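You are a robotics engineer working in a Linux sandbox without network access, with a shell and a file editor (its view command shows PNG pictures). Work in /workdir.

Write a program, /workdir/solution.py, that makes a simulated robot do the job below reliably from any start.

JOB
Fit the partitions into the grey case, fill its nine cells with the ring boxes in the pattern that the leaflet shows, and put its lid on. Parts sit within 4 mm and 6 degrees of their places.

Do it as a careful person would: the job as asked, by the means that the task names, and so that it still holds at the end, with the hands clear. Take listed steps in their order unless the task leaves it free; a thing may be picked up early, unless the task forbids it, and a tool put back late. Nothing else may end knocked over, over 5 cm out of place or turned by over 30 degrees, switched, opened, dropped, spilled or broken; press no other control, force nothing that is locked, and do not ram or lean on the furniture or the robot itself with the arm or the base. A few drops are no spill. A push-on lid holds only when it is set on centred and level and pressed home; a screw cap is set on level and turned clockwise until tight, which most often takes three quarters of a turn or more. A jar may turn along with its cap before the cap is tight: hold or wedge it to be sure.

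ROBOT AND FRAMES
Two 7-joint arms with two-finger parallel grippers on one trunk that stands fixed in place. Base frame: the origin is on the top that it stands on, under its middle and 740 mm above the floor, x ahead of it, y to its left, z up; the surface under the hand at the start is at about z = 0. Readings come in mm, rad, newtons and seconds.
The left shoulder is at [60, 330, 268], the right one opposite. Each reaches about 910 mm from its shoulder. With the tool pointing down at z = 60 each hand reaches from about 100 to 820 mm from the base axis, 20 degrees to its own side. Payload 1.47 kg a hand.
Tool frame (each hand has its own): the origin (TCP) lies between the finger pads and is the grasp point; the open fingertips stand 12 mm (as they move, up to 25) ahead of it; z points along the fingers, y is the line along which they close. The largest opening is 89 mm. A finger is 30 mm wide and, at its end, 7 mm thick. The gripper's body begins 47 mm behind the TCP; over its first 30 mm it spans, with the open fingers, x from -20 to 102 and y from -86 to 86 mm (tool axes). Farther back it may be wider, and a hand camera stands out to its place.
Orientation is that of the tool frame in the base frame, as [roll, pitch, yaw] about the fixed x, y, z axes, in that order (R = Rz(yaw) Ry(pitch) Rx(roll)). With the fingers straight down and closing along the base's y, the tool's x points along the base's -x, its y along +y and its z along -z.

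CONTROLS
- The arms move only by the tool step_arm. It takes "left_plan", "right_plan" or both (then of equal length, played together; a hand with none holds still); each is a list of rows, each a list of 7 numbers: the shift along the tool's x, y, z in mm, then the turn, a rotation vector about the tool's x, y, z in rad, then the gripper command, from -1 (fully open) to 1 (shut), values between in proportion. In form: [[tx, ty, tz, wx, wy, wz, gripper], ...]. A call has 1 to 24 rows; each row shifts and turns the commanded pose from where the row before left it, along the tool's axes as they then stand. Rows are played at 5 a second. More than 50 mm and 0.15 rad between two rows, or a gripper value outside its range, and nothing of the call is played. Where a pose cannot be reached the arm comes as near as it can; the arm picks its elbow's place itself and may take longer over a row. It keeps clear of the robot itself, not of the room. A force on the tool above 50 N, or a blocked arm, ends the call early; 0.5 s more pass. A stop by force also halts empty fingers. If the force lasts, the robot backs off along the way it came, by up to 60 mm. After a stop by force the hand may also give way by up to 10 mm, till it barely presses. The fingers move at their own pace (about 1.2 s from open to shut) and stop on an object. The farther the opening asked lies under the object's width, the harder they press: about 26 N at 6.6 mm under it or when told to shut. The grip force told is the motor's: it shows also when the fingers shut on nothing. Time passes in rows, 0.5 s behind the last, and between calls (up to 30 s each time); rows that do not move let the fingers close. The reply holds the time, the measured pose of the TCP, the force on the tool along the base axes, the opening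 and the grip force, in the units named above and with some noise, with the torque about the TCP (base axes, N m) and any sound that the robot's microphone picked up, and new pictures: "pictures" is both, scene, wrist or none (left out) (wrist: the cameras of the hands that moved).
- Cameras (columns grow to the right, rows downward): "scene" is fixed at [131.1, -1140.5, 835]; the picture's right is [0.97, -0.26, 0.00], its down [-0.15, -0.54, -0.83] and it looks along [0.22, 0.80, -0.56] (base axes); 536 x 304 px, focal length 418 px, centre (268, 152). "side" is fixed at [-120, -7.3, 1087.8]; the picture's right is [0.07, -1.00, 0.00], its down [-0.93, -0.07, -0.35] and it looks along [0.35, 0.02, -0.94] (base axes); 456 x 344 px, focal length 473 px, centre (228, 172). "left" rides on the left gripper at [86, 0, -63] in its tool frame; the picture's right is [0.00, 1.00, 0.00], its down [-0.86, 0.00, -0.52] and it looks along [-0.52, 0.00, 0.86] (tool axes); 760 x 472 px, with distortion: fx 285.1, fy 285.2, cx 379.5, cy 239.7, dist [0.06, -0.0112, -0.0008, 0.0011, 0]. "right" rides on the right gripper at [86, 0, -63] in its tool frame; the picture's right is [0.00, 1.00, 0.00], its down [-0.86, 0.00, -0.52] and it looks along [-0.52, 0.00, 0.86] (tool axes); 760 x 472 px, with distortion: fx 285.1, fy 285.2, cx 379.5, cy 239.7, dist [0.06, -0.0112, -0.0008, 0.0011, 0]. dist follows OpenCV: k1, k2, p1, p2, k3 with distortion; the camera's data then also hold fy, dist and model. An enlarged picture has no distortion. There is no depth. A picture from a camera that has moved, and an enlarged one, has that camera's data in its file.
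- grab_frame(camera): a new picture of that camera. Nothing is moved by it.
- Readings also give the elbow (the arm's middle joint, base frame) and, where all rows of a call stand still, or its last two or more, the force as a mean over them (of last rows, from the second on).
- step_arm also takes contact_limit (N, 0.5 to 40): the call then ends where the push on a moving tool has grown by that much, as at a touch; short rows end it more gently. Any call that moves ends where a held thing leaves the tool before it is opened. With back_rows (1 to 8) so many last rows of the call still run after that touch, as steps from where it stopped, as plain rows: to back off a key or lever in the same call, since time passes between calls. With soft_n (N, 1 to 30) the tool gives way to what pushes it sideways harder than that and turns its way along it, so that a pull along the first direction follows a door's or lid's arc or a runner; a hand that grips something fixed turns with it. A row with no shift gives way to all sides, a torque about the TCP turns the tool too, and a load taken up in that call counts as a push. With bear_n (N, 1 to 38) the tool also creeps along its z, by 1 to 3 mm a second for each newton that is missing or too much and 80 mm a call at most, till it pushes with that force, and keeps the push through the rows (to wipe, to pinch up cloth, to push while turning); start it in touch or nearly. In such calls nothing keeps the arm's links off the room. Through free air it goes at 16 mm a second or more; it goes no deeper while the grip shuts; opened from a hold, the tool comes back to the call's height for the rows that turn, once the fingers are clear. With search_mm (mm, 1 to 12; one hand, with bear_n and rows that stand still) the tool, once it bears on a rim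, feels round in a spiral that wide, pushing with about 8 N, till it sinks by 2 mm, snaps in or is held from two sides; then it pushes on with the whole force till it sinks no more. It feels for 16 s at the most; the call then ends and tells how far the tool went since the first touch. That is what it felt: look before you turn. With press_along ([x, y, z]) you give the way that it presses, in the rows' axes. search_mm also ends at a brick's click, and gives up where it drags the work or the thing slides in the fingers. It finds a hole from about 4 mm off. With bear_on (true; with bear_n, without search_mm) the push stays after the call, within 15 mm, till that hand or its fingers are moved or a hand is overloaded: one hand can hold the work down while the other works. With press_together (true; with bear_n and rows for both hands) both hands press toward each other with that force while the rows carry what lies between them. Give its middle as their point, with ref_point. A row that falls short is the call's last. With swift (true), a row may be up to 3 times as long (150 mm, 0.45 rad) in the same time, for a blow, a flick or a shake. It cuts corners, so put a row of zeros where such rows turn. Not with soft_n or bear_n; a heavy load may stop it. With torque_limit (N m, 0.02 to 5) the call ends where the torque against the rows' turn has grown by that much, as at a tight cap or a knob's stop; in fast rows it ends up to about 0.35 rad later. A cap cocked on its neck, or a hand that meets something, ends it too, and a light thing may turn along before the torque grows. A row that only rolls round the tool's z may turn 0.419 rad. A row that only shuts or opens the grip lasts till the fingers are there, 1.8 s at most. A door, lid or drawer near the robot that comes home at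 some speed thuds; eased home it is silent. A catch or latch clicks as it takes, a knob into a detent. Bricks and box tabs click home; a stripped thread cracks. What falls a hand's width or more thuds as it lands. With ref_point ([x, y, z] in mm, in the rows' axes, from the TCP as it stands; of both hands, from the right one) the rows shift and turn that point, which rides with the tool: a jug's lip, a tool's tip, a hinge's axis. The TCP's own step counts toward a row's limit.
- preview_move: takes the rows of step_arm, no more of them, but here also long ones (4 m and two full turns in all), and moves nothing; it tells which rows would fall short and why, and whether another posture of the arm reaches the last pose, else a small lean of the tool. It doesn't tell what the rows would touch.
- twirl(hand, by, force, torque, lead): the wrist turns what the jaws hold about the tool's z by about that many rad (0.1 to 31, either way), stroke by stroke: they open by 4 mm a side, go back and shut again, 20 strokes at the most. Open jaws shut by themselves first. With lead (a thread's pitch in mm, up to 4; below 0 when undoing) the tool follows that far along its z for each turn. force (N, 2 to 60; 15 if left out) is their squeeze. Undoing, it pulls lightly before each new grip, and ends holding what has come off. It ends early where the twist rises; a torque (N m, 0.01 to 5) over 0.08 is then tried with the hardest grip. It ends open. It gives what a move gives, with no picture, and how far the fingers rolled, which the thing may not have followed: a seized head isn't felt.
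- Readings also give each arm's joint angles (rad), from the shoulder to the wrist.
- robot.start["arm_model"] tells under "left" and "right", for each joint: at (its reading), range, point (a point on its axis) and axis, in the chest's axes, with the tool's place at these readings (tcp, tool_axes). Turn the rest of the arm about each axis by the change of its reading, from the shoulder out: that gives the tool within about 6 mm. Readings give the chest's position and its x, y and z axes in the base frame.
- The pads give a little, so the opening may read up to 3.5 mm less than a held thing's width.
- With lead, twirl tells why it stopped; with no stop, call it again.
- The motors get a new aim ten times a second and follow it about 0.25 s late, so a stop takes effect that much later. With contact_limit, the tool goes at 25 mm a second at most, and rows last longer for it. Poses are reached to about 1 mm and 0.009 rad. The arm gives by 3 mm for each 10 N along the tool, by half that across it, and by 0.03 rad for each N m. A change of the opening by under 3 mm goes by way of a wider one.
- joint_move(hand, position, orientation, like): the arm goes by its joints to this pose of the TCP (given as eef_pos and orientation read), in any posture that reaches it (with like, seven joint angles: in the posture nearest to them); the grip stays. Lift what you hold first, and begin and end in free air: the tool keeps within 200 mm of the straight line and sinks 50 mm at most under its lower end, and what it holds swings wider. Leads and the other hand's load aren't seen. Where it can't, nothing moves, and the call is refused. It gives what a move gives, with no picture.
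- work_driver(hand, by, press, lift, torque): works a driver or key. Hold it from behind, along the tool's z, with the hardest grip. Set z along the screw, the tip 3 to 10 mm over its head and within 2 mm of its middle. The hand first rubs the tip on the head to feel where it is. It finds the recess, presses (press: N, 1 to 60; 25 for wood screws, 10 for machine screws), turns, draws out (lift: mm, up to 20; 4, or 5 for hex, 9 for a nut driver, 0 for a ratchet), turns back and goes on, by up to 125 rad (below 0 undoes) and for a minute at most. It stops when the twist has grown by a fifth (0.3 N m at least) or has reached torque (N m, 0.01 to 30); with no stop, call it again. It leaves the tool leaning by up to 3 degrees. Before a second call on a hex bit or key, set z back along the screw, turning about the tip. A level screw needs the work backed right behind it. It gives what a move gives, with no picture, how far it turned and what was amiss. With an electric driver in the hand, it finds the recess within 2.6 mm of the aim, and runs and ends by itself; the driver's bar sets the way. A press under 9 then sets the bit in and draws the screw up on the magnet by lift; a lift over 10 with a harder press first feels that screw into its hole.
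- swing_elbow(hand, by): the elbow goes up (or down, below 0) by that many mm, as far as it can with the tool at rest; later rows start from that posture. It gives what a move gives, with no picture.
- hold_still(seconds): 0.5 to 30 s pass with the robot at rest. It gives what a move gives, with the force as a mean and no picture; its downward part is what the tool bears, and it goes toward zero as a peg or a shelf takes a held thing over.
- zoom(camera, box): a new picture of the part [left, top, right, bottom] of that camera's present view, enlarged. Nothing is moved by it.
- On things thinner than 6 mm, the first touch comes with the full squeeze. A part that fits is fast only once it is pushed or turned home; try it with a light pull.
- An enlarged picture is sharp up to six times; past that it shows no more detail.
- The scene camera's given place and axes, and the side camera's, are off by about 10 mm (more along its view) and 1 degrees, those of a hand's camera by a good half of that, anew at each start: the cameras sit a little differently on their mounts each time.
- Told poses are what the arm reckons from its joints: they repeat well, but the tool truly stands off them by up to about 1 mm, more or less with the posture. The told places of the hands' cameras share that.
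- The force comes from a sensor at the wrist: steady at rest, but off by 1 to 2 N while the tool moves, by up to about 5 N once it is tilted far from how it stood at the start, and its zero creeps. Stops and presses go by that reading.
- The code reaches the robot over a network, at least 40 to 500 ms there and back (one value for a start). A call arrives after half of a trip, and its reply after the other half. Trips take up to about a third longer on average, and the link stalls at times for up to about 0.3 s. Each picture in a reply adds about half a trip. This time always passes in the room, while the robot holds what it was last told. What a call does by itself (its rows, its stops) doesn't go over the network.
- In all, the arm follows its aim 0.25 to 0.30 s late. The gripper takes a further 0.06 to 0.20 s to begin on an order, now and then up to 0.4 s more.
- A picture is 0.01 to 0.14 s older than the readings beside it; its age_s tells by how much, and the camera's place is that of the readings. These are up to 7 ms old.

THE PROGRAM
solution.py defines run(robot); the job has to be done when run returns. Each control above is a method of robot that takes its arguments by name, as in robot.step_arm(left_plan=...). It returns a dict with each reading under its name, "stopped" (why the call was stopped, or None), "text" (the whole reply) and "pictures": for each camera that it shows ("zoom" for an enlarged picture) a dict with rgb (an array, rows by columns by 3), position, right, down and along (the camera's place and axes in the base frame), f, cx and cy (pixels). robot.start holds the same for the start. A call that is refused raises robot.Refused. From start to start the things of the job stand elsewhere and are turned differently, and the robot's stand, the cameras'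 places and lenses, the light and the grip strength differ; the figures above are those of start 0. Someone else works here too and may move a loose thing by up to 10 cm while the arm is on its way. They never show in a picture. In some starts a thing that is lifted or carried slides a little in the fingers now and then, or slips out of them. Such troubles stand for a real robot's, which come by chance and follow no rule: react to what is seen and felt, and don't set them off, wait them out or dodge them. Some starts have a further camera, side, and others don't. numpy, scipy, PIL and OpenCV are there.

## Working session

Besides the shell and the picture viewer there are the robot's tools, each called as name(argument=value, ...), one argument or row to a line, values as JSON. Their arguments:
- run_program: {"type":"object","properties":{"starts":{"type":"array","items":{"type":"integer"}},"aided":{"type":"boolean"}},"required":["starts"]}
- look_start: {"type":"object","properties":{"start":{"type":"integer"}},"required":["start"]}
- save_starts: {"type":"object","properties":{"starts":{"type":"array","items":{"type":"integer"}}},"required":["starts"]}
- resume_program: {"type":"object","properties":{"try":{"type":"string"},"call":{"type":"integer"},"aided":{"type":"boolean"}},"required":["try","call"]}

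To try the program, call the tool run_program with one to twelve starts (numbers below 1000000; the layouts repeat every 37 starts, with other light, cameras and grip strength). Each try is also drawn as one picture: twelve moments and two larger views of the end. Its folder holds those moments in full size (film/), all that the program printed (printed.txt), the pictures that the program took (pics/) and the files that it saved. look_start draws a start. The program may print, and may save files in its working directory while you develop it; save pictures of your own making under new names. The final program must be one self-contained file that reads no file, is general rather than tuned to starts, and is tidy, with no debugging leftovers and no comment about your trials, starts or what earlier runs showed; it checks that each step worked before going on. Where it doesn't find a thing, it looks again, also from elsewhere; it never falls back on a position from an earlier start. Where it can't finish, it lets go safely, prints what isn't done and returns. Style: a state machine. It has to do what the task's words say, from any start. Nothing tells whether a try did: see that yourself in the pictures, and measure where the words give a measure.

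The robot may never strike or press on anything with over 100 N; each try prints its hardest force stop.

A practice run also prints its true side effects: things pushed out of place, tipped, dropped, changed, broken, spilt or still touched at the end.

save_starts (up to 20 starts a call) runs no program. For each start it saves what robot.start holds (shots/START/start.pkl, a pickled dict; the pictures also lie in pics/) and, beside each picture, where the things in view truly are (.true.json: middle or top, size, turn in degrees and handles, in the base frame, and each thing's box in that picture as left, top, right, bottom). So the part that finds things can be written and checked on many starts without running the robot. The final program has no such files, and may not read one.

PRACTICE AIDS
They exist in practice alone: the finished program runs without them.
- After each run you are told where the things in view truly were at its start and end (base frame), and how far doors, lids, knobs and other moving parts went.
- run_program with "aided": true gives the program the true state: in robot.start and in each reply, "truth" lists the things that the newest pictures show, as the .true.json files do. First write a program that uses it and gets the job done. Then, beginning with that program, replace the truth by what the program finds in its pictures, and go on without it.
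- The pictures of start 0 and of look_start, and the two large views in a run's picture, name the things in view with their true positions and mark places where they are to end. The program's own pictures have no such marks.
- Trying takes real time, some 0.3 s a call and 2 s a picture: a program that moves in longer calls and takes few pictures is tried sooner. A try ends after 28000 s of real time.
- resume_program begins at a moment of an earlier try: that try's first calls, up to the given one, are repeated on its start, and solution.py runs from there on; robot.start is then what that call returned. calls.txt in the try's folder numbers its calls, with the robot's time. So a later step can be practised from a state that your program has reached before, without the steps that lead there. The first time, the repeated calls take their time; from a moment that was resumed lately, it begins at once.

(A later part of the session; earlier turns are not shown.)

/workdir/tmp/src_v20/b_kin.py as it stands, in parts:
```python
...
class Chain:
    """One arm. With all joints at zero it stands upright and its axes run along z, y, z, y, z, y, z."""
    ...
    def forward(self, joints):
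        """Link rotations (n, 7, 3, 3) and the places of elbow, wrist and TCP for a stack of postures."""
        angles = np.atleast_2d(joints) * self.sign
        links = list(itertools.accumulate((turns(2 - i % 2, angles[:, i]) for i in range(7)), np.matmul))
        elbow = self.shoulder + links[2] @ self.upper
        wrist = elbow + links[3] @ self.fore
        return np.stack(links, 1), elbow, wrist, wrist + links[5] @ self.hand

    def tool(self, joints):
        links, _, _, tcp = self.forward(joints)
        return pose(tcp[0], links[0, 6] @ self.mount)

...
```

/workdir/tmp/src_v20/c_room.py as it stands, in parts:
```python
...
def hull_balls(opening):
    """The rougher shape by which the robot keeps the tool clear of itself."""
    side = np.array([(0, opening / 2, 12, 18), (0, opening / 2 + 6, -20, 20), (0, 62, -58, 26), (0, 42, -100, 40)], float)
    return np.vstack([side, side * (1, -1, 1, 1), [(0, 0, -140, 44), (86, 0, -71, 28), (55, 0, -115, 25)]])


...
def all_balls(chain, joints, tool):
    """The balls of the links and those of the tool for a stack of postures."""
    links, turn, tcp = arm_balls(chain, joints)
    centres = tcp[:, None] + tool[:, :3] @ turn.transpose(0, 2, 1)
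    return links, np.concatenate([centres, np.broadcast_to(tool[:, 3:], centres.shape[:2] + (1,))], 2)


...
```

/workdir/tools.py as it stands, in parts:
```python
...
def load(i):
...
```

```bash
cd /workdir && cat t_g2.py && cat e9.py && python t_g2.py | head -70
```

```text
from dev import *
out,model,chest=pickle.load(open('runs/046_start20/guard.pkl','rb'))
ch={n:Chain(model[n],chest) for n in ('left','right')}
rows=[]
for o in out:
    c=ch[o['arm']]; Q=line_points(o['q0'],o['like'],0.02)
    links,tool=all_balls(c,Q,hull_balls(o['width'])); both=np.concatenate([links[:,6:],tool],1)
    G=np.linalg.norm(both[:,:,None,:3]-POST_BALLS[:,:3],axis=3)-both[:,:,None,3]-POST_BALLS[:,3]
    i,j,k=np.unravel_index(G.argmin(),G.shape)
    sp=Space(c,o['width'],np.zeros((0,4)),[],[],[],np.array([[0,0,5000,1.]])); self_=sp.slack(Q,True)[:,3].min()
    dev=np.abs(o['got']-o['like']).max(); span=np.abs(o['q0']-o['like']).max()
    rows.append((G.min(),j+6,k,both[i,j,:3],self_,o['ok'],dev,o['dt'],span,o['kind'],o['arm'],Q[i]))
rows.sort(key=lambda r:r[0])
for r in rows:
    if r[9]=='test' and r[0]<16 or not r[5] or r[6]>0.3: print(f"gap {r[0]:.0f} ball {r[1]} post {r[2]} at {np.round(r[3])} self {r[4]:.0f} ok {r[5]} dev {r[6]:.2f} dt {r[7]:.1f} span {r[8]:.2f} {r[9]} {r[10]}")
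for lo in range(0,60,5):
    R=[r for r in rows if lo<=r[0]<lo+5]; print(lo,len(R),sum(not r[5] or r[6]>.3 for r in R))
print(len(rows),sum(r[0]>60 for r in rows),sum(r[0]>60 and (not r[5] or r[6]>.3) for r in rows))


def run(robot):
    import pickle
    readings = dict(robot.start)
    arms = [Arm(robot, n, readings) for n in ("left", "right")]
    table = Table(); table.reach = np.array([470., 800.])
    for a in arms:
        a.choose_parking(table.walls()); a.joint_move(a.parking)
    dice, out = np.random.default_rng(1), []
    def move(arm, q, kind, extra=None):
        q0, t0 = arm.joints, readings["t"]
        try:
            ok = arm.joint_move(q)
        except robot.Refused:
            ok = None
        out.append(dict(arm=arm.name, kind=kind, q0=q0, like=q, got=arm.joints, ok=ok, dt=readings["t"] - t0, width=arm.width))
        return ok and np.abs(arm.joints - q).max() < 0.4
    for arm, other in (arms, arms[::-1]):
        space = space_for(arm, other, table)
        def slack(Q):
            s = space.slack(Q, True); s[:, 1] = arm.chain.forward(Q)[3][:, 2] - 260
            return s
        def sample(n):
            Q = dice.uniform(arm.chain.low + 0.25, arm.chain.high - 0.25, (n, 7))
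            Q[:, 5] = np.abs(Q[:, 5]) * np.sign(arm.parking[5])
            s = slack(Q)
            return Q[(s[:, [0, 1, 3]].min(1) > 25) & (s[:, 2] > 70) & (s[:, 2] < 170)]
        done = 0
        while done < 70:
            A = sample(300)
            for a in A:
                b = np.clip(a + dice.normal(0, 0.6, 7), arm.chain.low + 0.2, arm.chain.high - 0.2)
                s = slack(line_points(a, b, 0.03))
                if s[:, [0, 1, 3]].min() < 20 or s[-1, 2] < 60 or not -5 < s[:, 2].min() < 50 or len(arm.legs(a, b)) > 1:
                    continue
                space.MARGINS = Space.MARGINS + (0, 0, 55, 10, 0, 0, 0)
                way = space.route(arm.joints, a)
                space.MARGINS = Space.MARGINS
                if way is None:
                    continue
                if all(move(arm, leg, "way") for leg in [leg for p, q in zip([arm.joints] + way, way) for leg in arm.legs(p, q)]):
                    move(arm, b, "test"); done += 1
                pickle.dump((out, robot.start["arm_model"], robot.start["chest position"]), open("guard.pkl", "wb"))
        space.MARGINS = Space.MARGINS + (0, 0, 40, 0, 0, 0, 0)
        way = space.route(arm.joints, arm.parking) or []
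        all(move(arm, leg, "way") for leg in [leg for p, q in zip([arm.joints] + way, way) for leg in arm.legs(p, q)])
    print(len(out))
gap -20 ball 32 post 3 at [-49.  51. 801.] self 25 ok True dev 0.36 dt 1.6 span 0.60 test left
gap -3 ball 20 post 3 at [ -7. -19. 848.] self 116 ok True dev 0.09 dt 2.9 span 1.70 test right
gap -1 ball 23 post 14 at [-99. -36. 618.] self 28 ok True dev 0.01 dt 3.1 span 2.05 test right
gap 1 ball 23 post 3 at [-112.  -97.  794.] self 79 ok True dev 0.01 dt 2.6 span 1.57 test right
gap 3 ball 19 post 3 at [-45. 107. 845.] self 90 ok True dev 0.01 dt 2.8 span 1.14 test left
gap 4 ball 29 post 3 at [-40.  75. 820.] self 117 ok True dev 0.11 dt 1.7 span 0.82 test left
gap 4 ball 32 post 3 at [-61. -71. 874.] self 44 ok True dev 0.06 dt 2.5 span 0.88 test right
gap 5 ball 20 post 3 at [ -64. -104.  759.] self 55 ok True dev 0.01 dt 2.3 span 1.30 test right
gap 5 ball 25 post 10 at [-57.  49. 436.] self 46 ok True dev 0.04 dt 1.8 span 0.99 test left
gap 5 ball 18 post 3 at [ -6.  52. 841.] self 115 ok True dev 0.03 dt 1.9 span 0.98 test left
gap 6 ball 32 post 3 at [-33.  44. 869.] self 44 ok True dev 0.24 dt 2.1 span 1.08 test left
gap 7 ball 20 post 3 at [ -43. -107.  812.] self 118 ok True dev 0.02 dt 2.9 span 1.23 test right
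gap 8 ball 30 post 3 at [-98. -77. 909.] self 117 ok True dev 0.01 dt 2.1 span 1.16 test right
gap 8 ball 23 post 3 at [-90.  37. 904.] self 107 ok True dev 0.02 dt 1.4 span 0.59 test right
gap 9 ball 20 post 3 at [-49.  95. 870.] self 121 ok True dev 0.04 dt 1.4 span 0.61 test left
gap 10 ball 20 post 3 at [ -62. -120.  813.] self 114 ok True dev 0.05 dt 2.6 span 0.96 test right
gap 11 ball 12 post 9 at [-38.  76. 407.] self 111 ok True dev 0.01 dt 2.1 span 1.24 test left
gap 11 ball 23 post 3 at [-16. -26. 791.] self 109 ok True dev 3.06 dt 4.5 span 0.93 test right
gap 12 ball 27 post 3 at [-48. -62. 866.] self 96 ok True dev 0.05 dt 1.8 span 0.77 test right
gap 13 ball 18 post 3 at [ -7.  76. 796.] self 74 ok True dev 0.01 dt 2.3 span 1.37 test left
gap 14 ball 19 post 3 at [ 20.  30. 842.] self 114 ok True dev 0.08 dt 2.4 span 0.80 test left
gap 14 ball 19 post 3 at [ 16.  43. 844.] self 121 ok True dev 0.03 dt 2.0 span 1.03 test left
gap 16 ball 17 post 3 at [-16. -84. 805.] self 96 ok True dev 0.03 dt 3.4 span 1.61 test right
gap 17 ball 12 post 10 at [-44.  87. 422.] self 96 ok True dev 0.44 dt 1.9 span 1.07 test left
gap 22 ball 20 post 13 at [-60. -71. 601.] self 59 ok True dev 0.52 dt 2.0 span 0.73 test right
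gap 25 ball 23 post 3 at [-24.  76. 818.] self 66 ok True dev 0.46 dt 2.9 span 1.20 test right
gap 25 ball 27 post 11 at [-67.  64. 485.] self 54 ok True dev 2.18 dt 4.2 span 1.20 test left
gap 31 ball 20 post 11 at [-21. -63. 497.] self 80 ok True dev 2.95 dt 8.1 span 0.52 test right
gap 33 ball 27 post 3 at [-22. -62. 749.] self 121 ok True dev 4.09 dt 6.4 span 0.91 test right
gap 33 ball 23 post 3 at [ -9. -40. 867.] self 113 ok True dev 1.99 dt 3.5 span 1.14 test right
gap 33 ball 27 post 13 at [-49.  22. 604.] self 97 ok None dev 0.81 dt 0.0 span 0.81 test left
gap 34 ball 20 post 3 at [  1.  80. 872.] self 116 ok True dev 1.00 dt 3.0 span 1.32 test left
gap 35 ball 27 post 14 at [-63. -38. 654.] self 118 ok True dev 0.86 dt 2.1 span 0.92 test right
gap 36 ball 20 post 13 at [-80. 103. 566.] self 62 ok True dev 4.86 dt 6.0 span 1.10 test left
gap 42 ball 29 post 3 at [-54.  15. 942.] self 110 ok True dev 0.92 dt 2.9 span 1.03 test right
gap 44 ball 27 post 3 at [ -66. -120.  758.] self 31 ok True dev 0.71 dt 2.3 span 1.30 test right
gap 47 ball 23 post 3 at [-20.  57. 722.] self 98 ok True dev 0.96 dt 3.4 span 0.86 test left
gap 49 ball 14 post 13 at [-57. 113. 579.] self 80 ok None dev 1.11 dt 0.0 span 1.11 test left
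gap 49 ball 19 post 3 at [ 24.  97. 862.] self 98 ok True dev 0.63 dt 2.6 span 0.98 test left
gap 50 ball 12 post 10 at [ -7. -96. 454.] self 118 ok True dev 1.63 dt 3.4 span 0.71 test right
gap 53 ball 12 post 11 at [ -56. -129.  467.] self 54 ok True dev 1.06 dt 2.0 span 1.12 test right
gap 56 ball 18 post 3 at [  5. 109. 879.] self 108 ok True dev 0.65 dt 2.0 span 0.97 way left
gap 61 ball 20 post 3 at [ -25. -154.  775.] self 85 ok True dev 1.46 dt 4.9 span 1.64 way right
gap 62 ball 19 post 3 at [ 62.  61. 838.] self 96 ok True dev 0.38 dt 3.7 span 2.03 way left
gap 63 ball 19 post 3 at [ -80. -180.  746.] self 29 ok True dev 3.42 dt 5.7 span 0.54 way right
gap 63 ball 12 post 10 at [ 20. -88. 451.] self 92 ok True dev 3.03 dt 4.2 span 2.01 way right
gap 64 ball 32 post 12 at [-11.  62. 557.] self 50 ok True dev 0.74 dt 2.6 span 1.50 way left
gap 68 ball 23 post 11 at [ -57. -108.  474.] self 88 ok True dev 2.48 dt 4.5 span 1.44 way right
gap 68 ball 18 post 3 at [ 43. -89. 859.] self 112 ok True dev 0.34 dt 1.3 span 0.42 way right
gap 68 ball 32 post 3 at [-56. 159. 852.] self 48 ok None dev 2.77 dt 0.0 span 2.77 way left
gap 68 ball 20 post 3 at [ 70. -23. 830.] self 120 ok True dev 2.87 dt 7.3 span 1.03 way right
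gap 69 ball 19 post 3 at [ 73. -41. 848.] self 116 ok True dev 0.38 dt 1.6 span 0.51 way right
gap 70 ball 27 post 3 at [-116.  147.  892.] self 86 ok True dev 0.37 dt 2.5 span 0.72 way left
gap 70 ball 29 post 3 at [-27.  14. 959.] self 108 ok True dev 0.30 dt 3.0 span 1.50 way left
gap 70 ball 18 post 3 at [ 56. -79. 835.] self 120 ok True dev 0.34 dt 4.3 span 3.18 way right
gap 74 ball 12 post 7 at [ 84.  28. 310.] self 118 ok True dev 2.56 dt 4.1 span 0.54 way left
gap 74 ball 23 post 3 at [ 17. -11. 707.] self 11 ok None dev 0.68 dt 0.0 span 0.68 way right
gap 74 ball 20 post 3 at [-104.  150.  939.] self 95 ok True dev 0.35 dt 2.1 span 1.10 way left
gap 77 ball 18 post 3 at [ 47. -98. 866.] self 108 ok True dev 1.08 dt 3.1 span 0.44 way right
gap 78 ball 18 post 3 at [ 54.  84. 870.] self 112 ok True dev 0.77 dt 2.4 span 1.23 way left
gap 78 ball 18 post 3 at [ 68.  68. 836.] self 115 ok True dev 0.35 dt 2.6 span 1.69 way left
gap 78 ball 19 post 3 at [-77. 157. 677.] self 31 ok None dev 0.54 dt 0.0 span 0.54 way left
gap 79 ball 32 post 3 at [-25. 143. 882.] self 115 ok None dev 0.81 dt 0.0 span 0.81 way right
gap 80 ball 30 post 3 at [-22. 173. 794.] self 27 ok True dev 0.34 dt 2.4 span 0.83 way left
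gap 81 ball 19 post 3 at [ 71. -78. 864.] self 114 ok True dev 0.53 dt 2.1 span 1.19 way right
gap 82 ball 25 post 3 at [ 12. 130. 844.] self 120 ok True dev 0.74 dt 1.9 span 0.98 way right
gap 84 ball 23 post 3 at [-194. -159.  858.] self 59 ok True dev 0.34 dt 1.6 span 0.92 way right
gap 85 ball 19 post 3 at [ 91.  37. 776.] self 114 ok True dev 0.34 dt 1.6 span 0.77 way right
gap 85 ball 18 post 3 at [  4. 152. 881.] self 120 ok True dev 1.09 dt 2.9 span 1.34 way left
gap 86 ball 18 post 3 at [-40. 175. 893.] self 121 ok True dev 0.41 dt 3.3 span 1.60 way leftException ignored on flushing sys.stdout:
BrokenPipeError: [Errno 32] Broken pipe
```

```bash
cd /workdir && cat tools.py dev.py tail.py mkstage2.sh mkresume.py lg.sh rep.sh
```

```text
import pickle, json, glob, numpy as np, cv2
def load(i):
    s=pickle.load(open(f'/workdir/shots/{i}/start.pkl','rb'))
    th={}
    T=[]
    for f in glob.glob(f'/workdir/shots/{i}/pics/*.true.json'):
        for t in json.load(open(f))['things']:
            k=(t['name'],tuple(t['centre']))
            if k not in th:
                th[k]=t; T.append(t)
    return s,T
def save(name,rgb):
    cv2.imwrite('/workdir/tmp/'+name, cv2.cvtColor(np.ascontiguousarray(rgb),cv2.COLOR_RGB2BGR))
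def proj(cam,P):
    P=np.asarray(P,float); d=P-np.asarray(cam['position'])
    z=d@np.asarray(cam['along']); z=np.where(z<1,np.nan,z)
    x=d@np.asarray(cam['right'])/z; y=d@np.asarray(cam['down'])/z
    if 'dist' in cam:
        k1,k2,p1,p2,k3=cam['dist']; r2=x*x+y*y; r2=np.where(r2>3.2,np.nan,r2); k=1+k1*r2+k2*r2**2+k3*r2**3
        x,y=x*k+2*p1*x*y+p2*(r2+2*x*x), y*k+p1*(r2+2*y*y)+2*p2*x*y
    return np.stack([cam['f']*x+cam['cx'],cam.get('fy',cam['f'])*y+cam['cy']],-1)
def warp(cam,O,U,V,w,h):
    u,v=np.meshgrid(np.arange(w),np.arange(h))
    P=np.asarray(O)+u[...,None]*np.asarray(U)+v[...,None]*np.asarray(V)
    q=np.nan_to_num(proj(cam,P),nan=-10).astype(np.float32)
    return cv2.remap(cam['rgb'],q[...,0],q[...,1],cv2.INTER_CUBIC)
def pic(path):
    c=json.load(open(path+'.json')); c['rgb']=cv2.cvtColor(cv2.imread(path+'.png'),cv2.COLOR_BGR2RGB)
    for k in ('position','right','down','along'): c[k]=np.array(c[k])
    return c
def runlog(run):
    import os
    d='/workdir/runs/'+run
    L=pickle.load(open(d+'/log.pkl','rb'))
    F=[(f[:-5],json.load(open(f))) for f in sorted(glob.glob(d+'/pics/*.json')) if 'true' not in f and not os.path.basename(f).startswith('000')]
    F=[f for f in F if 'zoom' not in f[0]]
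    assert len(F)==len(L),(len(F),len(L))
    for r,(f,j) in zip(L,F): r['file']=f
    return L
def src(*names,g=None):
    for f in sorted(glob.glob('/workdir/src/*.py')):
        if f.split('/')[-1][0] in names[0]: exec(compile(open(f).read(),f,'exec'),g)
def sub(f,a,b,n=1):
    s=open('/workdir/src/'+f).read(); assert s.count(a)>=1,(f,a); assert n==0 or s.count(a)==n,(f,a,s.count(a)); open('/workdir/src/'+f,'w').write(s.replace(a,b))
import os; os.environ['OMP_NUM_THREADS']='1'; os.environ['OPENBLAS_NUM_THREADS']='1'
from tools import *
import time,sys
src('abcdefghijklmnop',g=globals())
np.set_printoptions(precision=2,suppress=True,linewidth=200)
RUNS=['009_start0','010_start2','010_start6','010_start7','010_start15','010_start16','010_start20']
_s=load(0)[0]
MOUNT=inverse(pose(_s['left_eef_pos'],Rotation.from_euler('xyz',_s['left_orientation']).as_matrix()))@camera_pose(_s['pictures']['left'])
class FakeArm:
    def __init__(s,name): s.name=name; s.gains=None; s.mount_error=np.zeros(6); s.mount=MOUNT
def views(run,cal=True):
    arms={h:FakeArm(h) for h in ('left','right')}; L=runlog(run)
    if cal and os.path.exists(f'/workdir/runs/{run}/cal.pkl'):
        for h,m in pickle.load(open(f'/workdir/runs/{run}/cal.pkl','rb')).items(): arms[h].mount_error=m
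    for r in L:
        a=arms[r['arm']]
        def mk(r=r,a=a):
            a.pose=r['tool']; a.width=r['width']; return View(dict(r['cam'],rgb=pic(r['file'])['rgb']),a)
        r['view']=mk
        if a.gains is None: mk()
    return L
def start_views(i):
    s,T=load(i); out=[]
    for h in ('left','right'):
        a=FakeArm(h); a.pose=pose(s[h+'_eef_pos'],Rotation.from_euler('xyz',s[h+'_orientation']).as_matrix()); a.width=88.8
        out.append(View(s['pictures'][h],a))
    return out,T
def true_part(x):
    n=x['name']; c=x['centre']; a=math.radians(x['yaw'])
    if 'partition' in n: return Part(n.split()[0],flat_pose(*c,a))
    if 'ring box' in n: return Part('box',flat_pose(*c,a),n.split()[0])
    if 'window lid' in n: return Part('lid',flat_pose(c[0],c[1],c[2]-10,a))
def true_case(T):
    for x in T:
        if x['name']=='trade case': return flat_pose(*x['centre'][:2],0,math.radians(x['yaw']+90))
def u8(x): return np.clip(x,0,255).astype(np.uint8)
def tile(ims,cols,name,sc=1):
    ims=[cv2.resize(u8(i),None,fx=sc,fy=sc,interpolation=cv2.INTER_AREA if sc<1 else cv2.INTER_CUBIC) for i in ims]
    while len(ims)%cols: ims.append(ims[0]*0)
    save(name,np.vstack([np.hstack(ims[i:i+cols]) for i in range(0,len(ims),cols)]))
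def draw(fit,view=None,sc=2):
    view=view or fit.views[0]
    im=cv2.resize(u8(view.rgb*1.2),None,fx=sc,fy=sc,interpolation=cv2.INTER_CUBIC)
    for v,e,pts,px,n in fit.found:
        if v is not view or not len(pts): continue
        m=view.pixels(apply(fit.pose,pts))
        for a,b in zip(m,px):
            P=lambda p:tuple(int(round(((x+.5)*sc-.5)*4)) for x in p)
            cv2.circle(im,P(a),5,(255,0,255),-1,cv2.LINE_AA,2)
            if np.isfinite(b[0]): cv2.circle(im,P(b),5,(0,255,255),-1,cv2.LINE_AA,2)
    return im

def views2(run):
    d='/workdir/runs/'+run
    L=pickle.load(open(d+'/log2.pkl','rb'))
    F=[f[:-5] for f in sorted(glob.glob(d+'/pics/*.json'),key=lambda f:int(os.path.basename(f).split('_')[0])) if 'true' not in f and not os.path.basename(f).startswith('000')]
    F=F[len(F)-len(L):]
    last={r['arm']:r['mount_error'] for r in L if r}
    for r,f in zip(L,F):
        if r is None: continue
        def mk(r=r,f=f,cal=True):
            a=FakeArm(r['arm']); a.mount=r['mount']; a.gains=r['gains']; a.width=r['width']; a.mount_error=last[r['arm']].copy()*cal
            t=r['told']
            return View(dict(rgb=pic(f)['rgb'],position=t[:3,3],right=t[:3,0],down=t[:3,1],along=t[:3,2],f=r['focal'][0],fy=r['focal'][1],cx=r['centre'][0],cy=r['centre'][1],dist=r['dist']),a)
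        r['view']=mk; r['file']=f
    return L


# ================================================================ DEV TAIL
import pickle, time, traceback
np.set_printoptions(precision=1, suppress=True, linewidth=200)
LOG = []
STOP_AFTER = 99


class Spy:
    def __init__(self, robot):
        self.robot, self.start, self.Refused = robot, robot.start, robot.Refused
        self.truth, self.t, self.calls, self.pics = robot.start.get("truth"), 0.0, 0, 0
        self.job = self.seen = None
        if "left" not in (robot.start.get("pictures") or {}) or "right" not in robot.start["pictures"]:
            self.start = dict(robot.start, pictures={h: robot.grab_frame(camera=h)["pictures"][h] for h in ("left", "right")})
            LOG.extend([None, None])

    def __getattr__(self, name):
        def call(**kw):
            try:
                r = getattr(self.robot, name)(**kw)
            except self.Refused as e:
                self.calls += 1
                print(f"    #{self.calls} REFUSED {name} {kw.get('hand')} {np.array(kw.get('position', []))} {str(e)[:300]}")
                raise
            self.calls += 1
            self.t = r.get("t", self.t)
            if r.get("truth") and name == "grab_frame":
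                self.truth = r["truth"]
                if self.job and self.job.now == "inspect":
                    self.seen = self.truth
            if name in ("joint_move", "step_arm") and self.job and self.job.table.case is not None:
                h = kw.get("hand") or ("left" if "left_plan" in kw else "right")
                arm = next(a for a in self.job.arms if a.name == h)
                q = np.array(r[h + "_joint angles"])
                links, tool = all_balls(arm.chain, q, hull_balls(arm.width))
                wall = block_gap(np.concatenate([links[:, 6:], tool], 1), self.job.table.walls())[0]
                stand = block_gap(links[:, 6:], self.job.table.leaflet_blocks())[0]
                dev = np.linalg.norm((links - arm_balls(arm.chain, kw["like"])[0])[0, :, :3], axis=1).max() if name == "joint_move" else 0
                if wall < 26 or stand < 18 or dev > 20:
                    print(f"    #{self.calls} CLOSE {name} {h} wall {wall:.0f} leaflet {stand:.0f} deviation {dev:.0f} q {np.array2string(q, precision=2)}",
                          f"from {np.array2string(arm.joints, precision=2)} like {np.array2string(np.array(kw.get('like', [])), precision=2)} reach {self.job.table.reach}")
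            if "leant" in r.get("text", "") or "sound" in r.get("text", "").lower() or "thud" in r.get("text", ""):
                print(f"    #{self.calls} NOTE", [l for l in r["text"].split(chr(10)) if "leant" in l or "sound" in l.lower() or "thud" in l])
            if name == "preview_move" and "no clear" in r["text"]:
                print(f"    #{self.calls} NOTE preview", r["text"][:200])
            if name == "step_arm" and "out of reach" in r.get("text", ""):
                print(f"    #{self.calls} NOTE", [l for l in r["text"].split(chr(10)) if "out of reach" in l])
            if r.get("stopped"):
                h = kw.get("hand") or ("left" if "left_plan" in kw else "right")
                print(f"    #{self.calls} stopped {name}: {r['stopped']} pos {np.array(r[h + '_eef_pos'])} F {np.array(r[h + '_contact_force'])} w {r[h + '_grip_width']}")
            return r
        return call


def true_of(spy, part, place):
    name = {"box": f"{part.colour} ring box", "lid": "window lid"}.get(part.kind, f"{part.kind} partition")
    c = [x for x in spy.truth or [] if x["name"].startswith(name)]
    if not c or place is None:
        return "no truth" if place is not None else "NONE"
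    x = min(c, key=lambda x: np.linalg.norm(np.array(x["centre"]) - place[:3, 3]))
    d = place[:3, 3] - np.array(x["centre"]) + UP * 10 * (part.kind == "lid")
    return f"err {d} yaw {math.degrees(wrap(yaw_of(place) - math.radians(x['yaw']), math.pi)):.1f}"


def show(p):
    return "None" if p is None else f"{p[:3, 3]} yaw {math.degrees(yaw_of(p)):.1f} tilt {math.degrees(tilt_of(p)):.1f}"


class DevJob(Job):
    def look(self, arm=None):
        view = super().look(arm)
        arm = view.arm
        self.robot.pics += 1
        LOG.append(dict(arm=arm.name, tool=view.tool, width=view.width, mount=arm.mount, mount_error=arm.mount_error.copy(),
                        known=[(p.kind, p.colour, p.pose) for p in self.table.parts], leaflet=self.table.leaflet, fence=self.table.fence,
                        seat=self.seat and (self.seat.kind, self.seat.colour), gains=arm.gains, truth=self.robot.truth, state=self.now, call=self.robot.calls, held=self.held, case=self.table.case,
                        part=self.transfer and (self.transfer.part.kind, self.transfer.part.colour, self.transfer.part.pose), told=view.told,
                        focal=view.focal, centre=view.centre, dist=view.dist))
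        print(f"    pic {len(LOG) - 1} call {self.robot.calls} tool {view.tool[:3, 3]}")
        return view

    def measure(self, view, part, *a):
        place = super().measure(view, part, *a)
        print(f"    measure {part}: {show(place)} {true_of(self.robot, part, place)}")
        return place

    def measure_held(self, view):
        place = super().measure_held(view)
        moved = None if place is None else (inverse(view.tool @ self.held) @ place)
        print(f"    held: {show(place)} {true_of(self.robot, self.transfer.part, place)} vs expected {show(moved)}")
        return place

    def note_case(self, view, *a):
        before = self.table.case
        old = view.arm.case
        super().note_case(view, *a)
        ok = view.arm.case is not old
        c = [x for x in self.robot.truth or [] if x["name"] == "trade case"]
        print(f"    case ok {ok} moved {self.table.case[:2, 3] - before[:2, 3]} {math.degrees(yaw_of(self.table.case) - yaw_of(before)):.2f}",
              f"err {self.table.case[:2, 3] - c[0]['centre'][:2]} {math.degrees(wrap(yaw_of(self.table.case) - math.radians(c[0]['yaw'] + 90), math.pi)):.2f}" if c else "")
        return ok

    def note_parts(self, view, *a):
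        seen = super().note_parts(view, *a)
        bad = [f"{p} {p.pose[:3, 3]} {true_of(self.robot, p, p.pose)}" for p in seen]
        print(f"    saw {len(seen)}, known {len(self.table.parts)}" + ("\n      " + "\n      ".join(bad) if self.now in ("calibrate", "search") and bad else ""))
        return seen

    def lower(self, *a, **k):
        gap = super().lower(*a, **k)
        print(f"    lowered: gap {gap:.1f} F {self.arm.reading('contact_force')} T {self.arm.reading('wrist_torque') * 100}")
        return gap

    def in_place(self, seat, place):
        ok = super().in_place(seat, place)
        print(f"    in_place {ok}: {show(inverse(self.table.case @ seat.local) @ turned_like(place, self.table.case @ seat.local))}")
        return ok


def logged(name):
    plain = getattr(Job, name)

    @functools.wraps(plain)
    def state(self):
        self.now, t0 = name, time.process_time()
        print(f"[{self.robot.t:.0f}s #{self.robot.calls}] {name}")
        if name == "choose" and sum(seat.part is not None for seat in self.table.seats) >= STOP_AFTER:
            return None
        try:
            return plain(self)
        except Exception as e:
            if not isinstance(e, (Trouble, self.robot.Refused)):
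                print("CRASH", traceback.format_exc())
            raise
        finally:
            if name == "choose" and self.transfer:
                t = self.transfer
                print(f"    -> {self.seat}: {t.arm.name} cost {t.cost:.1f} from {show(t.part.pose)} grasp {t.grasp.local[:3, 3]} w {t.grasp.width} open {t.grasp.opening} tilt {180 - math.degrees(tilt_of(t.grasp.local)):.0f}")
            if name == "choose" and self.transfer and self.transfer.onward:
                t = self.transfer.onward
                print(f"       onward {t.arm.name} meeting {show(self.transfer.goal)} grasp {t.grasp.local[:3, 3]} tilt {180 - math.degrees(tilt_of(t.grasp.local)):.0f}")
            if name == "choose" and self.transfer and self.transfer.aside:
                t = self.transfer
                print(f"       aside {show(t.goal)} tool tilt at pick {180 - math.degrees(tilt_of(t.part.pose @ t.grasp.local)):.0f} at drop {180 - math.degrees(tilt_of(t.goal @ t.grasp.local)):.0f}")
            if name == "examine":
                print("    sighting", show(self.sighting[1]))
            if name == "examine":
                p = self.table.parts[-1]
                print(f"    last part {p} {show(p.pose)} {true_of(self.robot, p, p.pose)}", [(x["centre"], x["tilt"]) for x in self.robot.truth or [] if x["name"].startswith(str(p))])
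            if name in ("find_case", "calibrate"):
                print(f"    case {show(self.table.case)} leaflet {show(self.table.leaflet)} reach {self.table.reach}", [(a.name, a.calibrated, a.mount_error * (1, 1, 1, 57, 57, 57)) for a in self.arms])
            if time.process_time() - t0 > 3:
                print(f"    cpu {time.process_time() - t0:.1f}")
    return state


for _name in ("find_case calibrate search choose inspect approach reach grasp carry line_up set_partition set_box set_lid "
              "try_again release verify recover finish examine pinch_up hand_over set_aside clear_lid").split():
    setattr(DevJob, _name, logged(_name))


def run(robot):
    import contextlib, io, re
    spy, buf = Spy(robot), io.StringIO()
    with contextlib.redirect_stdout(buf):
        try:
            spy.job = DevJob(spy)
            spy.job.run()
        except Exception:
            print(traceback.format_exc())
        worst = ""
        if spy.seen:
            case = spy.job.table.case
            parts = [x for x in spy.seen if "partition" in x["name"]]
            if len(parts) == 4:
                mid = np.mean([x["centre"][:2] for x in parts], 0)
                offs = [min((np.linalg.norm(np.array(x["centre"][:2]) - mid - s.local[:2, 3]) for x in spy.seen if f"{s.colour} ring box" in x["name"]), default=99) for s in spy.job.table.seats if s.kind == "box"]
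                worst = f"box offs {np.array(offs)}"
        print(f"END t {spy.t:.0f} calls {spy.calls} pics {spy.pics} cpu {time.process_time():.0f} {worst}")
    open("log.txt", "w").write(buf.getvalue())
    print("\n".join(l[:150] for l in buf.getvalue().split("\n") if re.match("[a-zA-Z]", l))[-700:])
    pickle.dump(LOG, open("log2.pkl", "wb"))
#!/bin/bash
# mkstage2.sh KINDS STOP CHANCE REPEAT SEED
cd /workdir; ./mkdev.sh; cat stage2.py >> solution.py; echo "STAGE_KINDS, STOP_AFTER, CHANCE, REPEAT, SEED = $1, $2, $3, $4, $5" >> solution.py
"""python mkresume.py RUN PICINDEX SEATS_DONE x y stop : dev build that goes on from a resumed moment"""
from dev import *
import subprocess
run,idx,done=sys.argv[1],int(sys.argv[2]),int(sys.argv[3]); spot=[float(sys.argv[4]),float(sys.argv[5]),0]; stop=int(sys.argv[6])
L=pickle.load(open(f'runs/{run}/log2.pkl','rb'))
cal={r['arm']:(r['mount_error'].tolist(),r['gains'].tolist()) for r in L[:idx+1]}
for h in cal: cal[h]=([r for r in L if r['arm']==h][-1]['mount_error'].tolist(),cal[h][1])
import re
line=[l for l in open(f'runs/{run}/log.txt') if 'leaflet' in l and 'reach' in l][-1]
nums=lambda s:[float(x) for x in re.findall(r'-?\d+\.?\d*',s)]
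lf=nums(line.split('leaflet')[1].split('tilt')[0]); reach=nums(line.split('reach')[1].split(']')[0])
subprocess.run('./mkdev.sh')
open('solution.py','a').write(f'''

def resumed(self):
    self.now = "resumed"
    self.table.set_case(np.array({L[idx]['case'].tolist()}))
    self.table.leaflet, self.table.reach = flat_pose({lf[0]}, {lf[1]}, 0, math.radians({lf[3]})), np.array({reach})
    self.survey = Survey(self.table)
    for arm in self.arms:
        error, gains = {cal}[arm.name]
        arm.mount_error, arm.gains, arm.calibrated, arm.case = np.array(error), np.array(gains, np.float32), True, self.table.case
        arm.choose_parking(self.table.walls())
        arm.opening = arm.width
    for seat in self.table.seats[:{done}]:
        seat.part = Part(seat.kind, self.table.case @ seat.local, seat.colour)
        self.table.parts.append(seat.part)
    self.table.fence = self.table.case[1, 3] - 480
    self.arms.sort(key=lambda arm: arm.pose[2, 3])
    self.survey.suspect(np.array({spot}))
    return self.choose


DevJob.find_case = resumed
STOP_AFTER = {stop}
''')
#!/bin/bash
# lg.sh RUN FROM TO
sed -n "$2,$3p" runs/$1/log.txt | sed 's/stopped in row \([0-9]*\).*tool got/row \1/' | cut -c1-${4:-190}
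#!/bin/bash
# summary of runs
for d in "$@"; do echo "== $d"; f=$d/log.txt; [ -f $f ] || f=$d/printed.txt; grep -nE "^[a-zA-Z_]|REFUSED|CLOSE|NOTE|left the tool|NONE|blocked|in_place False|try_again" $f | cut -c1-200; done
```

```bash
cd /workdir && cat > t_g3.py <<'E'
from dev import *
out,model,chest=pickle.load(open('runs/046_start20/guard.pkl','rb'))
ch={n:Chain(model[n],chest) for n in ('left','right')}
X=[];Y=[];D=[]
for o in out:
    c=ch[o['arm']]; q=o['like']; s=c.sign[0]
    links,e,w,t=(x[0] for x in c.forward(q)); T=c.tool(q)
    side=np.sign(c.shoulder[1])
    axes=np.array([links[i][:,2-i%2] for i in range(7)])
    lev=t-np.array([c.shoulder]*3+[e,w,w,t]); J=np.hstack([np.cross(axes,lev)/300,axes]).T
    f=dict(lim=np.minimum(q-c.low,c.high-q).min(),j1=q[0]*side,j2=q[1]*c.sign[1],j3=abs(q[2]),j4=q[3],j5=abs(q[4]),j6=abs(q[5]),j7=abs(q[6]),ex=e[0],ey=e[1]*side,ez=e[2],wx=w[0],wy=w[1]*side,wz=w[2],tx=t[0],ty=t[1]*side,tz=t[2],tdz=T[2,2],sv=np.linalg.svd(J)[1][-1],span=np.abs(q-o['q0']).max(),aj2=abs(q[1]),r=np.linalg.norm((w-c.shoulder)[:2]))
    X.append(list(f.values())); D.append(np.abs(o['got']-q).max() if o['ok'] else 9)
X=np.array(X);D=np.array(D);N=list(f)
print(len(D),[(t,(D>t).sum()) for t in (.05,.1,.3,1,8)])
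bad=D>0.15
for i,n in enumerate(N):
    o=np.argsort(X[:,i]); parts=np.array_split(o,8)
    print(f"{n:5}",' '.join(f"{X[p,i].mean():7.2f}:{bad[p].mean():.2f}" for p in parts))
E
python t_g3.py
```

```text
872 [(0.05, np.int64(442)), (0.1, np.int64(229)), (0.3, np.int64(94)), (1, np.int64(44)), (8, np.int64(16))]
lim      0.17:0.13    0.27:0.08    0.39:0.38    0.49:0.33    0.60:0.14    0.73:0.15    0.88:0.09    1.14:0.05
j1      -2.35:0.17   -1.62:0.16   -1.03:0.17   -0.56:0.15    0.03:0.17    0.75:0.19    1.36:0.15    2.24:0.18
j2      -1.15:0.24   -0.73:0.09   -0.48:0.05   -0.28:0.09   -0.14:0.18    0.04:0.37    0.28:0.13    0.73:0.19
j3       0.07:0.16    0.20:0.15    0.36:0.16    0.55:0.18    0.84:0.15    1.33:0.18    1.98:0.18    2.70:0.18
j4       0.16:0.09    0.40:0.49    0.57:0.17    0.76:0.11    1.01:0.07    1.34:0.07    1.79:0.10    2.40:0.23
j5       0.12:0.16    0.36:0.16    0.60:0.13    0.87:0.13    1.13:0.17    1.48:0.20    1.91:0.25    2.48:0.16
j6       0.17:0.12    0.51:0.18    0.78:0.19    1.04:0.17    1.31:0.17    1.63:0.18    1.96:0.13    2.40:0.18
j7       0.14:0.16    0.42:0.17    0.68:0.16    0.95:0.16    1.26:0.20    1.59:0.17    2.00:0.17    2.53:0.17
ex     -63.52:0.11    8.90:0.14   35.72:0.15   55.09:0.19   76.10:0.22  100.62:0.19  138.67:0.09  214.47:0.25
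ey     152.71:0.21  228.13:0.12  271.14:0.28  299.07:0.17  330.92:0.08  368.57:0.17  416.78:0.11  512.38:0.20
ez     416.85:0.28  498.59:0.15  527.12:0.11  543.89:0.10  552.53:0.06  558.23:0.28  561.63:0.23  564.29:0.14
wx     -91.01:0.14  -21.64:0.19   28.23:0.17   69.24:0.17  105.45:0.16  136.27:0.15  179.87:0.19  265.26:0.17
wy     -10.14:0.22  101.34:0.14  173.60:0.23  222.46:0.14  269.05:0.11  325.85:0.15  396.37:0.17  538.61:0.19
wz     540.77:0.23  697.45:0.15  782.83:0.10  829.32:0.15  862.21:0.14  884.08:0.10  898.48:0.23  909.38:0.25
tx    -165.88:0.20  -94.48:0.18  -18.71:0.21   46.31:0.16  102.33:0.17  159.43:0.11  235.98:0.17  329.55:0.15
ty    -143.26:0.21   12.41:0.16   90.83:0.16  161.42:0.18  232.61:0.17  319.68:0.14  429.49:0.18  617.92:0.15
tz     468.41:0.11  690.96:0.24  797.72:0.14  889.30:0.15  968.92:0.14 1027.49:0.18 1074.60:0.20 1130.98:0.18
tdz     -0.81:0.06   -0.45:0.18   -0.10:0.13    0.18:0.16    0.38:0.29    0.57:0.17    0.74:0.21    0.91:0.14
sv       0.01:0.42    0.03:0.17    0.05:0.13    0.09:0.14    0.16:0.06    0.26:0.13    0.36:0.12    0.47:0.17
span     0.35:0.11    0.61:0.16    0.73:0.19    0.84:0.14    0.94:0.17    1.07:0.20    1.25:0.16    1.89:0.22
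aj2      0.05:0.39    0.14:0.17    0.24:0.17    0.33:0.05    0.46:0.10    0.62:0.08    0.82:0.13    1.19:0.26
r       54.63:0.16   96.34:0.11  127.74:0.20  155.10:0.18  187.11:0.13  229.21:0.17  284.41:0.19  378.02:0.20
```

```bash
cd /workdir && cat >> t_g3.py <<'E'
print()
for o,x,d in zip(out,X,D):
    if d>0.3 and x[N.index('sv')]>0.08:
        c=ch[o['arm']]
        e0,e1=c.forward(o['like'])[1][0],c.forward(o['got'])[1][0]
        links,tool=all_balls(c,o['like'],hull_balls(o['width']))
        print(o['arm'][0],f"{d:.2f} sv {x[N.index('sv')]:.2f}",'like',o['like'],'got',o['got'],'elbow',e0.round(),e1.round(),'tcp',c.tool(o['like'])[:3,3].round())
print(ch['left'].low,ch['left'].high,ch['left'].sign)
E
python t_g3.py | sed -n '24,$p'
```

```text
l 2.18 sv 0.48 like [ 1.71 -1.58  0.23  2.6   0.13  0.64 -2.37] got [ 0.72 -1.24 -0.03  2.16 -2.   -1.24 -0.18] elbow [ 90. 622. 317.] [-135.  502.  414.] tcp [-58. 134. 606.]
l 0.74 sv 0.22 like [ 1.38 -1.18  0.1   2.48 -2.17  0.26 -0.36] got [ 1.03 -1.2   0.27  2.35 -2.67  0.03  0.38] elbow [  7. 576. 428.] [-83. 542. 420.] tcp [ 61.  18. 656.]
l 0.50 sv 0.46 like [-1.34  1.23 -2.45  1.81 -0.4   2.09 -1.61] got [-0.83  0.81 -2.35  1.74 -0.62  2.37 -1.12] elbow [ 88. 593. 404.] [158. 493. 497.] tcp [-55. 330. 566.]
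l 9.00 sv 0.26 like [ 2.14  0.71 -1.83  1.33 -1.23  1.96 -1.45] got [ 2.59  0.98 -2.8   1.51 -0.12  1.35 -1.87] elbow [  5. 151. 499.] [-115.  203.  473.] tcp [313. 187. 754.]
l 0.38 sv 0.11 like [-1.21 -0.02  2.71  0.79 -0.46  0.4   1.18] got [-0.84 -0.03  2.32  0.79 -0.42  0.39  1.17] elbow [ 61. 271. 560.] [ 59. 271. 560.] tcp [  97. -125. 1012.]
l 9.00 sv 0.49 like [ 0.74  0.99  2.56  1.95  0.94  2.76 -0.5 ] got [ 1.28  0.86  2.92  1.83  0.54  2.57 -0.12] elbow [203. 159. 465.] [102. 145. 497.] tcp [117. 294. 575.]
l 0.35 sv 0.11 like [ 2.12 -0.02  0.29  0.71 -2.63  1.69 -2.11] got [ 1.77 -0.01  0.64  0.69 -2.63  1.68 -2.11] elbow [ 23. 300. 562.] [ 21. 297. 561.] tcp [  92.  196. 1053.]
l 9.00 sv 0.35 like [-0.89 -0.87 -0.28  1.35  2.03  0.96  2.09] got [ 1.88 -0.06 -0.19  0.13  0.3   2.51 -0.6 ] elbow [-73. 190. 495.] [ 59. 294. 563.] tcp [   8.  296. 1063.]
l 9.00 sv 0.26 like [ 2.02 -0.42 -0.48  1.28  2.48  2.56  0.67] got [ 1.96 -0.24 -0.34  0.7   1.38  2.53  0.03] elbow [115. 389. 555.] [ 84. 344. 564.] tcp [ 50. 394. 866.]
l 0.40 sv 0.26 like [ 0.72 -0.89  0.26  1.14 -1.47  1.63  0.92] got [ 1.03 -0.81  0.44  1.15 -1.87  1.87  0.9 ] elbow [-97. 449. 492.] [-50. 472. 505.] tcp [ 64. 509. 937.]
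l 1.10 sv 0.15 like [-2.15 -0.88 -0.12  0.84  0.56  1.14 -0.38] got [-1.58 -0.82  0.4   0.84 -0.54  1.14  0.  ] elbow [160. 165. 494.] [ 81. 149. 503.] tcp [ 163.  253. 1018.]
l 4.86 sv 0.34 like [-0.67  1.65  2.31  2.78  2.59  1.88 -2.33] got [ 0.79 -1.01  0.22  2.73 -2.27  1.54 -0.97] elbow [314. 484. 280.] [-104.  479.  467.] tcp [298. 213. 665.]
l 2.56 sv 0.32 like [-1.85 -1.64  0.17  1.66 -0.96  0.54 -0.89] got [ 0.71  0.85  1.65  0.51 -1.54 -1.24  1.33] elbow [150.  48. 299.] [191. 149. 464.] tcp [207.  34. 893.]
l 0.44 sv 0.09 like [ 0.11  0.01  0.59  0.8  -0.36  0.15 -0.2 ] got [-0.31  0.02  1.03  0.79 -0.39  0.16 -0.19] elbow [103. 296. 561.] [104. 297. 561.] tcp [ 366.   61. 1056.]
l 0.35 sv 0.08 like [ 0.93 -0.01  0.43  0.73  2.15  0.1   2.37] got [ 0.58 -0.01  0.78  0.73  2.15  0.1   2.38] elbow [ 69. 281. 562.] [ 68. 281. 561.] tcp [ 182.  -57. 1042.]
l 0.35 sv 0.11 like [-2.5   0.01 -2.6   0.92 -1.93  0.13 -2.52] got [-2.85  0.01 -2.26  0.92 -1.93  0.12 -2.51] elbow [ 78. 283. 561.] [ 76. 283. 561.] tcp [ 201. -135.  977.]
l 3.05 sv 0.47 like [-2.23 -0.98 -0.4   2.12  2.23  2.12 -0.74] got [ 0.45 -1.07  0.38  1.55  2.2  -0.93 -2.58] elbow [176. 146. 471.] [-160.  414.  450.] tcp [ 96. 314. 839.]
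l 0.96 sv 0.42 like [ 2.14 -1.3  -0.49  1.77  1.33  1.64 -0.22] got [ 1.21 -0.71 -0.71  1.81  2.29  2.51 -0.03] elbow [226. 545. 390.] [ 35. 493. 516.] tcp [104. 407. 822.]
l 2.93 sv 0.43 like [ 0.76 -0.7   0.13  1.84 -1.3   1.66 -0.63] got [-1.36 -0.74  0.51  1.09 -2.78 -1.27  1.55] elbow [-53. 428. 525.] [ 51. 163. 514.] tcp [352. 304. 719.]
l 0.44 sv 0.39 like [-1.85 -1.45  0.53  2.67 -1.93  1.69 -0.02] got [-1.42 -1.25  0.44  2.71 -2.2   2.07 -0.2 ] elbow [164.  63. 348.] [ 41.  67. 407.] tcp [ 38. 354. 715.]
l 9.00 sv 0.12 like [ 1.7  -1.51 -0.24  2.6  -1.71 -0.44 -1.78] got [ 1.24 -0.7   0.12  2.26 -2.16 -0.01 -1.88] elbow [110. 615. 338.] [  5. 468. 526.] tcp [-39. 178. 661.]
r 2.46 sv 0.44 like [ 0.93 -1.12  0.27  2.25 -0.23  0.51  2.43] got [ 1.75 -0.52  0.28  1.69  1.94 -1.18 -0.03] elbow [ -96. -515.  442.] [  63. -432.  548.] tcp [124. -26. 702.]
r 3.42 sv 0.27 like [ 1.96 -0.98  0.26  1.41  1.72 -1.56 -0.56] got [-1.   -0.81 -0.28  1.97  1.66  1.86  1.01] elbow [ 129. -534.  473.] [ -48. -187.  506.] tcp [ 246. -373.  781.]
r 1.46 sv 0.39 like [-1.26  1.49 -2.79  1.64 -0.14  1.9  -0.75] got [ 0.2   0.38 -2.2   1.43 -1.05  2.79  0.48] elbow [ 130. -610.  340.] [ 147. -356.  552.] tcp [ -12. -419.  638.]
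r 0.80 sv 0.35 like [ 0.56 -1.31 -0.29  1.56  1.06  1.02 -1.93] got [-0.14 -0.94 -0.71  1.54  1.85  1.7  -1.99] elbow [-161. -486.  392.] [-157. -333.  472.] tcp [ -33. -417.  930.]
r 9.00 sv 0.32 like [ 0.42 -0.42  0.86  2.4  -2.2   1.95  0.28] got [ 0.73 -0.48  0.55  2.18 -1.09  1.6   0.33] elbow [ -38. -330.  549.] [ -29. -373.  549.] tcp [271. -21. 644.]
r 3.13 sv 0.50 like [ 0.93 -1.2  -0.13  2.35  0.73  1.51 -0.61] got [ 1.02 -0.68 -0.22  1.98 -2.4  -1.43  2.4 ] elbow [ -86. -538.  423.] [  -6. -459.  528.] tcp [  75. -104.  521.]
r 3.03 sv 0.46 like [-2.15 -1.63  0.05  2.49 -2.    1.25  2.05] got [-1.93 -1.07  0.13  2.24  1.02 -1.64 -0.96] elbow [223. -84. 304.] [ 147. -115.  455.] tcp [ -63. -214.  760.]
r 1.99 sv 0.47 like [ 0.51 -1.56 -0.24  2.23  1.56  1.23  2.25] got [ 2.08 -1.19  0.4   1.78  2.33 -0.76  0.68] elbow [-189. -484.  321.] [ 166. -561.  422.] tcp [ -20. -279.  795.]
r 3.61 sv 0.49 like [ 1.04 -0.64 -0.03  2.15 -2.06  1.96  0.17] got [-0.11 -0.23  0.78  1.69  1.32 -1.65 -2.81] elbow [  -6. -446.  534.] [  34. -290.  562.] tcp [ 351. -307.  746.]
r 0.64 sv 0.28 like [0.65 1.18 2.65 1.3  0.59 0.14 0.73] got [0.43 1.02 2.45 1.22 1.23 0.34 0.42] elbow [ 246. -156.  423.] [ 254. -204.  455.] tcp [128. 106. 959.]
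r 9.00 sv 0.43 like [ 1.9  -1.13 -0.58  2.61  1.27  1.8  -2.01] got [ 2.09 -0.91 -0.26  2.11  0.6   1.94 -2.23] elbow [ 166. -554.  433.] [ 170. -497.  489.] tcp [ -63. -204.  562.]
r 9.00 sv 0.49 like [ 2.22 -1.65 -0.21  2.68  0.65  1.24 -1.12] got [ 2.09 -0.91 -0.26  2.11  0.6   1.94 -2.23] elbow [ 247. -560.  297.] [ 170. -497.  489.] tcp [-110. -242.  496.]
r 1.06 sv 0.24 like [ 1.22  0.83  2.85  2.96 -0.15 -0.47  2.85] got [ 1.86  0.96  2.73  2.86  0.91 -0.66  1.82] elbow [ 109. -153.  503.] [ -22. -133.  475.] tcp [-158. -672.  436.]
r 1.63 sv 0.18 like [ 1.06  1.24  2.85  2.09 -1.66  0.26  0.73] got [-0.57  0.78  2.94  1.92 -1.26 -1.04  1.36] elbow [176. -95. 410.] [ 208. -413.  512.] tcp [-148. -363.  846.]
r 9.00 sv 0.15 like [-1.35  0.71  2.2   1.13 -0.88 -0.77  2.32] got [-0.52  0.32  2.81  0.89 -1.51 -1.01  2.04] elbow [ 137. -484.  510.] [ 107. -337.  562.] tcp [ 296. -459. 1032.]
r 4.09 sv 0.37 like [ 1.86 -1.46  0.02  2.26  1.15  0.7   0.26] got [-2.23 -0.81  0.26  1.86  1.38 -1.6  -1.09] elbow [ 140. -604.  353.] [ 180. -198.  506.] tcp [ -67. -259.  782.]
r 9.00 sv 0.33 like [-0.26  0.52 -1.22  1.64 -1.15  2.21  0.99] got [-1.28  0.05 -0.34  1.08 -1.2   2.28  0.68] elbow [ 204. -419.  513.] [  61. -397.  558.] tcp [   1. -691.  539.]
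r 9.00 sv 0.11 like [1.37 0.28 0.11 0.64 2.08 1.01 1.97] got [0.56 0.15 0.07 0.43 1.27 1.14 1.58] elbow [  81. -201.  535.] [ 138. -276.  550.] tcp [-20. 140. 994.]
r 9.00 sv 0.29 like [-0.83  0.28 -1.04  2.6  -0.92  2.12 -1.7 ] got [-0.36 -0.5  -0.34  2.18 -0.17  2.39 -1.23] elbow [  98. -438.  543.] [ -36. -312.  549.] tcp [-164. -405.  312.]
r 3.06 sv 0.39 like [ 2.68 -1.82  0.24  2.65  2.85  1.37  0.47] got [-0.38 -1.12 -0.19  2.62  0.43 -1.04  0.16] elbow [ 320. -473.  244.] [-168. -250.  442.] tcp [ 105. -565.  748.]
r 2.95 sv 0.48 like [-2.85 -1.82 -0.92  2.4   1.32  1.31 -0.51] got [-0.24  0.94  2.03  2.4   1.85  2.23 -0.49] elbow [ 328. -207.  225.] [ 288. -337.  459.] tcp [  63. -134.  673.]
r 0.34 sv 0.24 like [ 0.91 -0.03  0.46  1.13  1.69  0.85  1.28] got [ 0.57 -0.03  0.78  1.13  1.7   0.85  1.29] elbow [  65. -285.  562.] [  63. -284.  562.] tcp [ 24. 194. 897.]
r 0.74 sv 0.29 like [1.37 0.   0.09 1.27 1.97 0.69 2.27] got [0.64 0.01 0.83 1.27 1.97 0.68 2.26] elbow [  66. -277.  561.] [  67. -276.  561.] tcp [ 30. 252. 841.]
r 0.34 sv 0.14 like [ 0.75 -0.05  0.12  0.8   0.72  1.17  2.12] got [ 0.41 -0.05  0.43  0.79  0.76  1.18  2.11] elbow [  84. -299.  563.] [  82. -296.  563.] tcp [238.  94. 885.]
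r 2.48 sv 0.49 like [ 2.09 -1.51 -0.3   2.41 -0.88  1.35 -0.85] got [ 0.6  -0.69 -0.14  1.98 -2.54 -1.13  0.97] elbow [ 217. -573.  336.] [ -56. -419.  527.] tcp [ 227. -101.  517.]
r 0.52 sv 0.48 like [ 0.34  1.26  2.19  1.89  1.62  2.3  -1.27] got [ 0.04  0.84  2.03  1.94  2.14  2.75 -1.09] elbow [ 301. -201.  385.] [ 260. -276.  482.] tcp [ 192. -166.  709.]
r 9.00 sv 0.09 like [-0.12  0.16  1.49  2.15  2.32  2.52 -1.39] got [ 0.04  0.84  2.03  1.94  2.14  2.75 -1.09] elbow [ 116. -284.  557.] [ 260. -276.  482.] tcp [ 39.  13. 656.]
r 1.08 sv 0.09 like [-1.92 -0.49 -1.31  0.05  0.18  0.95  1.86] got [-2.78 -0.39 -1.4   0.67  1.27  0.86  1.53] elbow [  55. -196.  534.] [ 138. -245.  543.] tcp [  40.   29. 1040.]
r 2.87 sv 0.28 like [-2.42 -0.92 -0.37  1.14  2.11  0.75  1.72] got [0.01 0.64 2.5  1.22 2.71 1.12 2.11] elbow [ 200. -181.  485.] [ 201. -297.  528.] tcp [ 150. -120. 1078.]
r 0.86 sv 0.44 like [ 2.19 -1.18 -0.19  2.24  0.57  0.99  0.56] got [ 1.33 -1.06 -0.08  2.17  1.18  1.55  0.17] elbow [ 213. -530.  427.] [   8. -554.  457.] tcp [ -89. -124.  648.]
r 2.62 sv 0.33 like [ 2.67 -0.92  0.94  1.49  0.24  1.98  1.31] got [ 0.05 -0.53 -1.06  1.37 -0.89  2.48  2.57] elbow [ 233. -465.  469.] [ -65. -382.  533.] tcp [ -83. -641.  495.]
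[-3.05 -2.02 -3.05 -0.05 -3.05 -1.66 -3.05] [3.05 2.06 3.05 3.16 3.05 3.11 3.05] [-1.  1. -1.  1. -1.  1. -1.]
```

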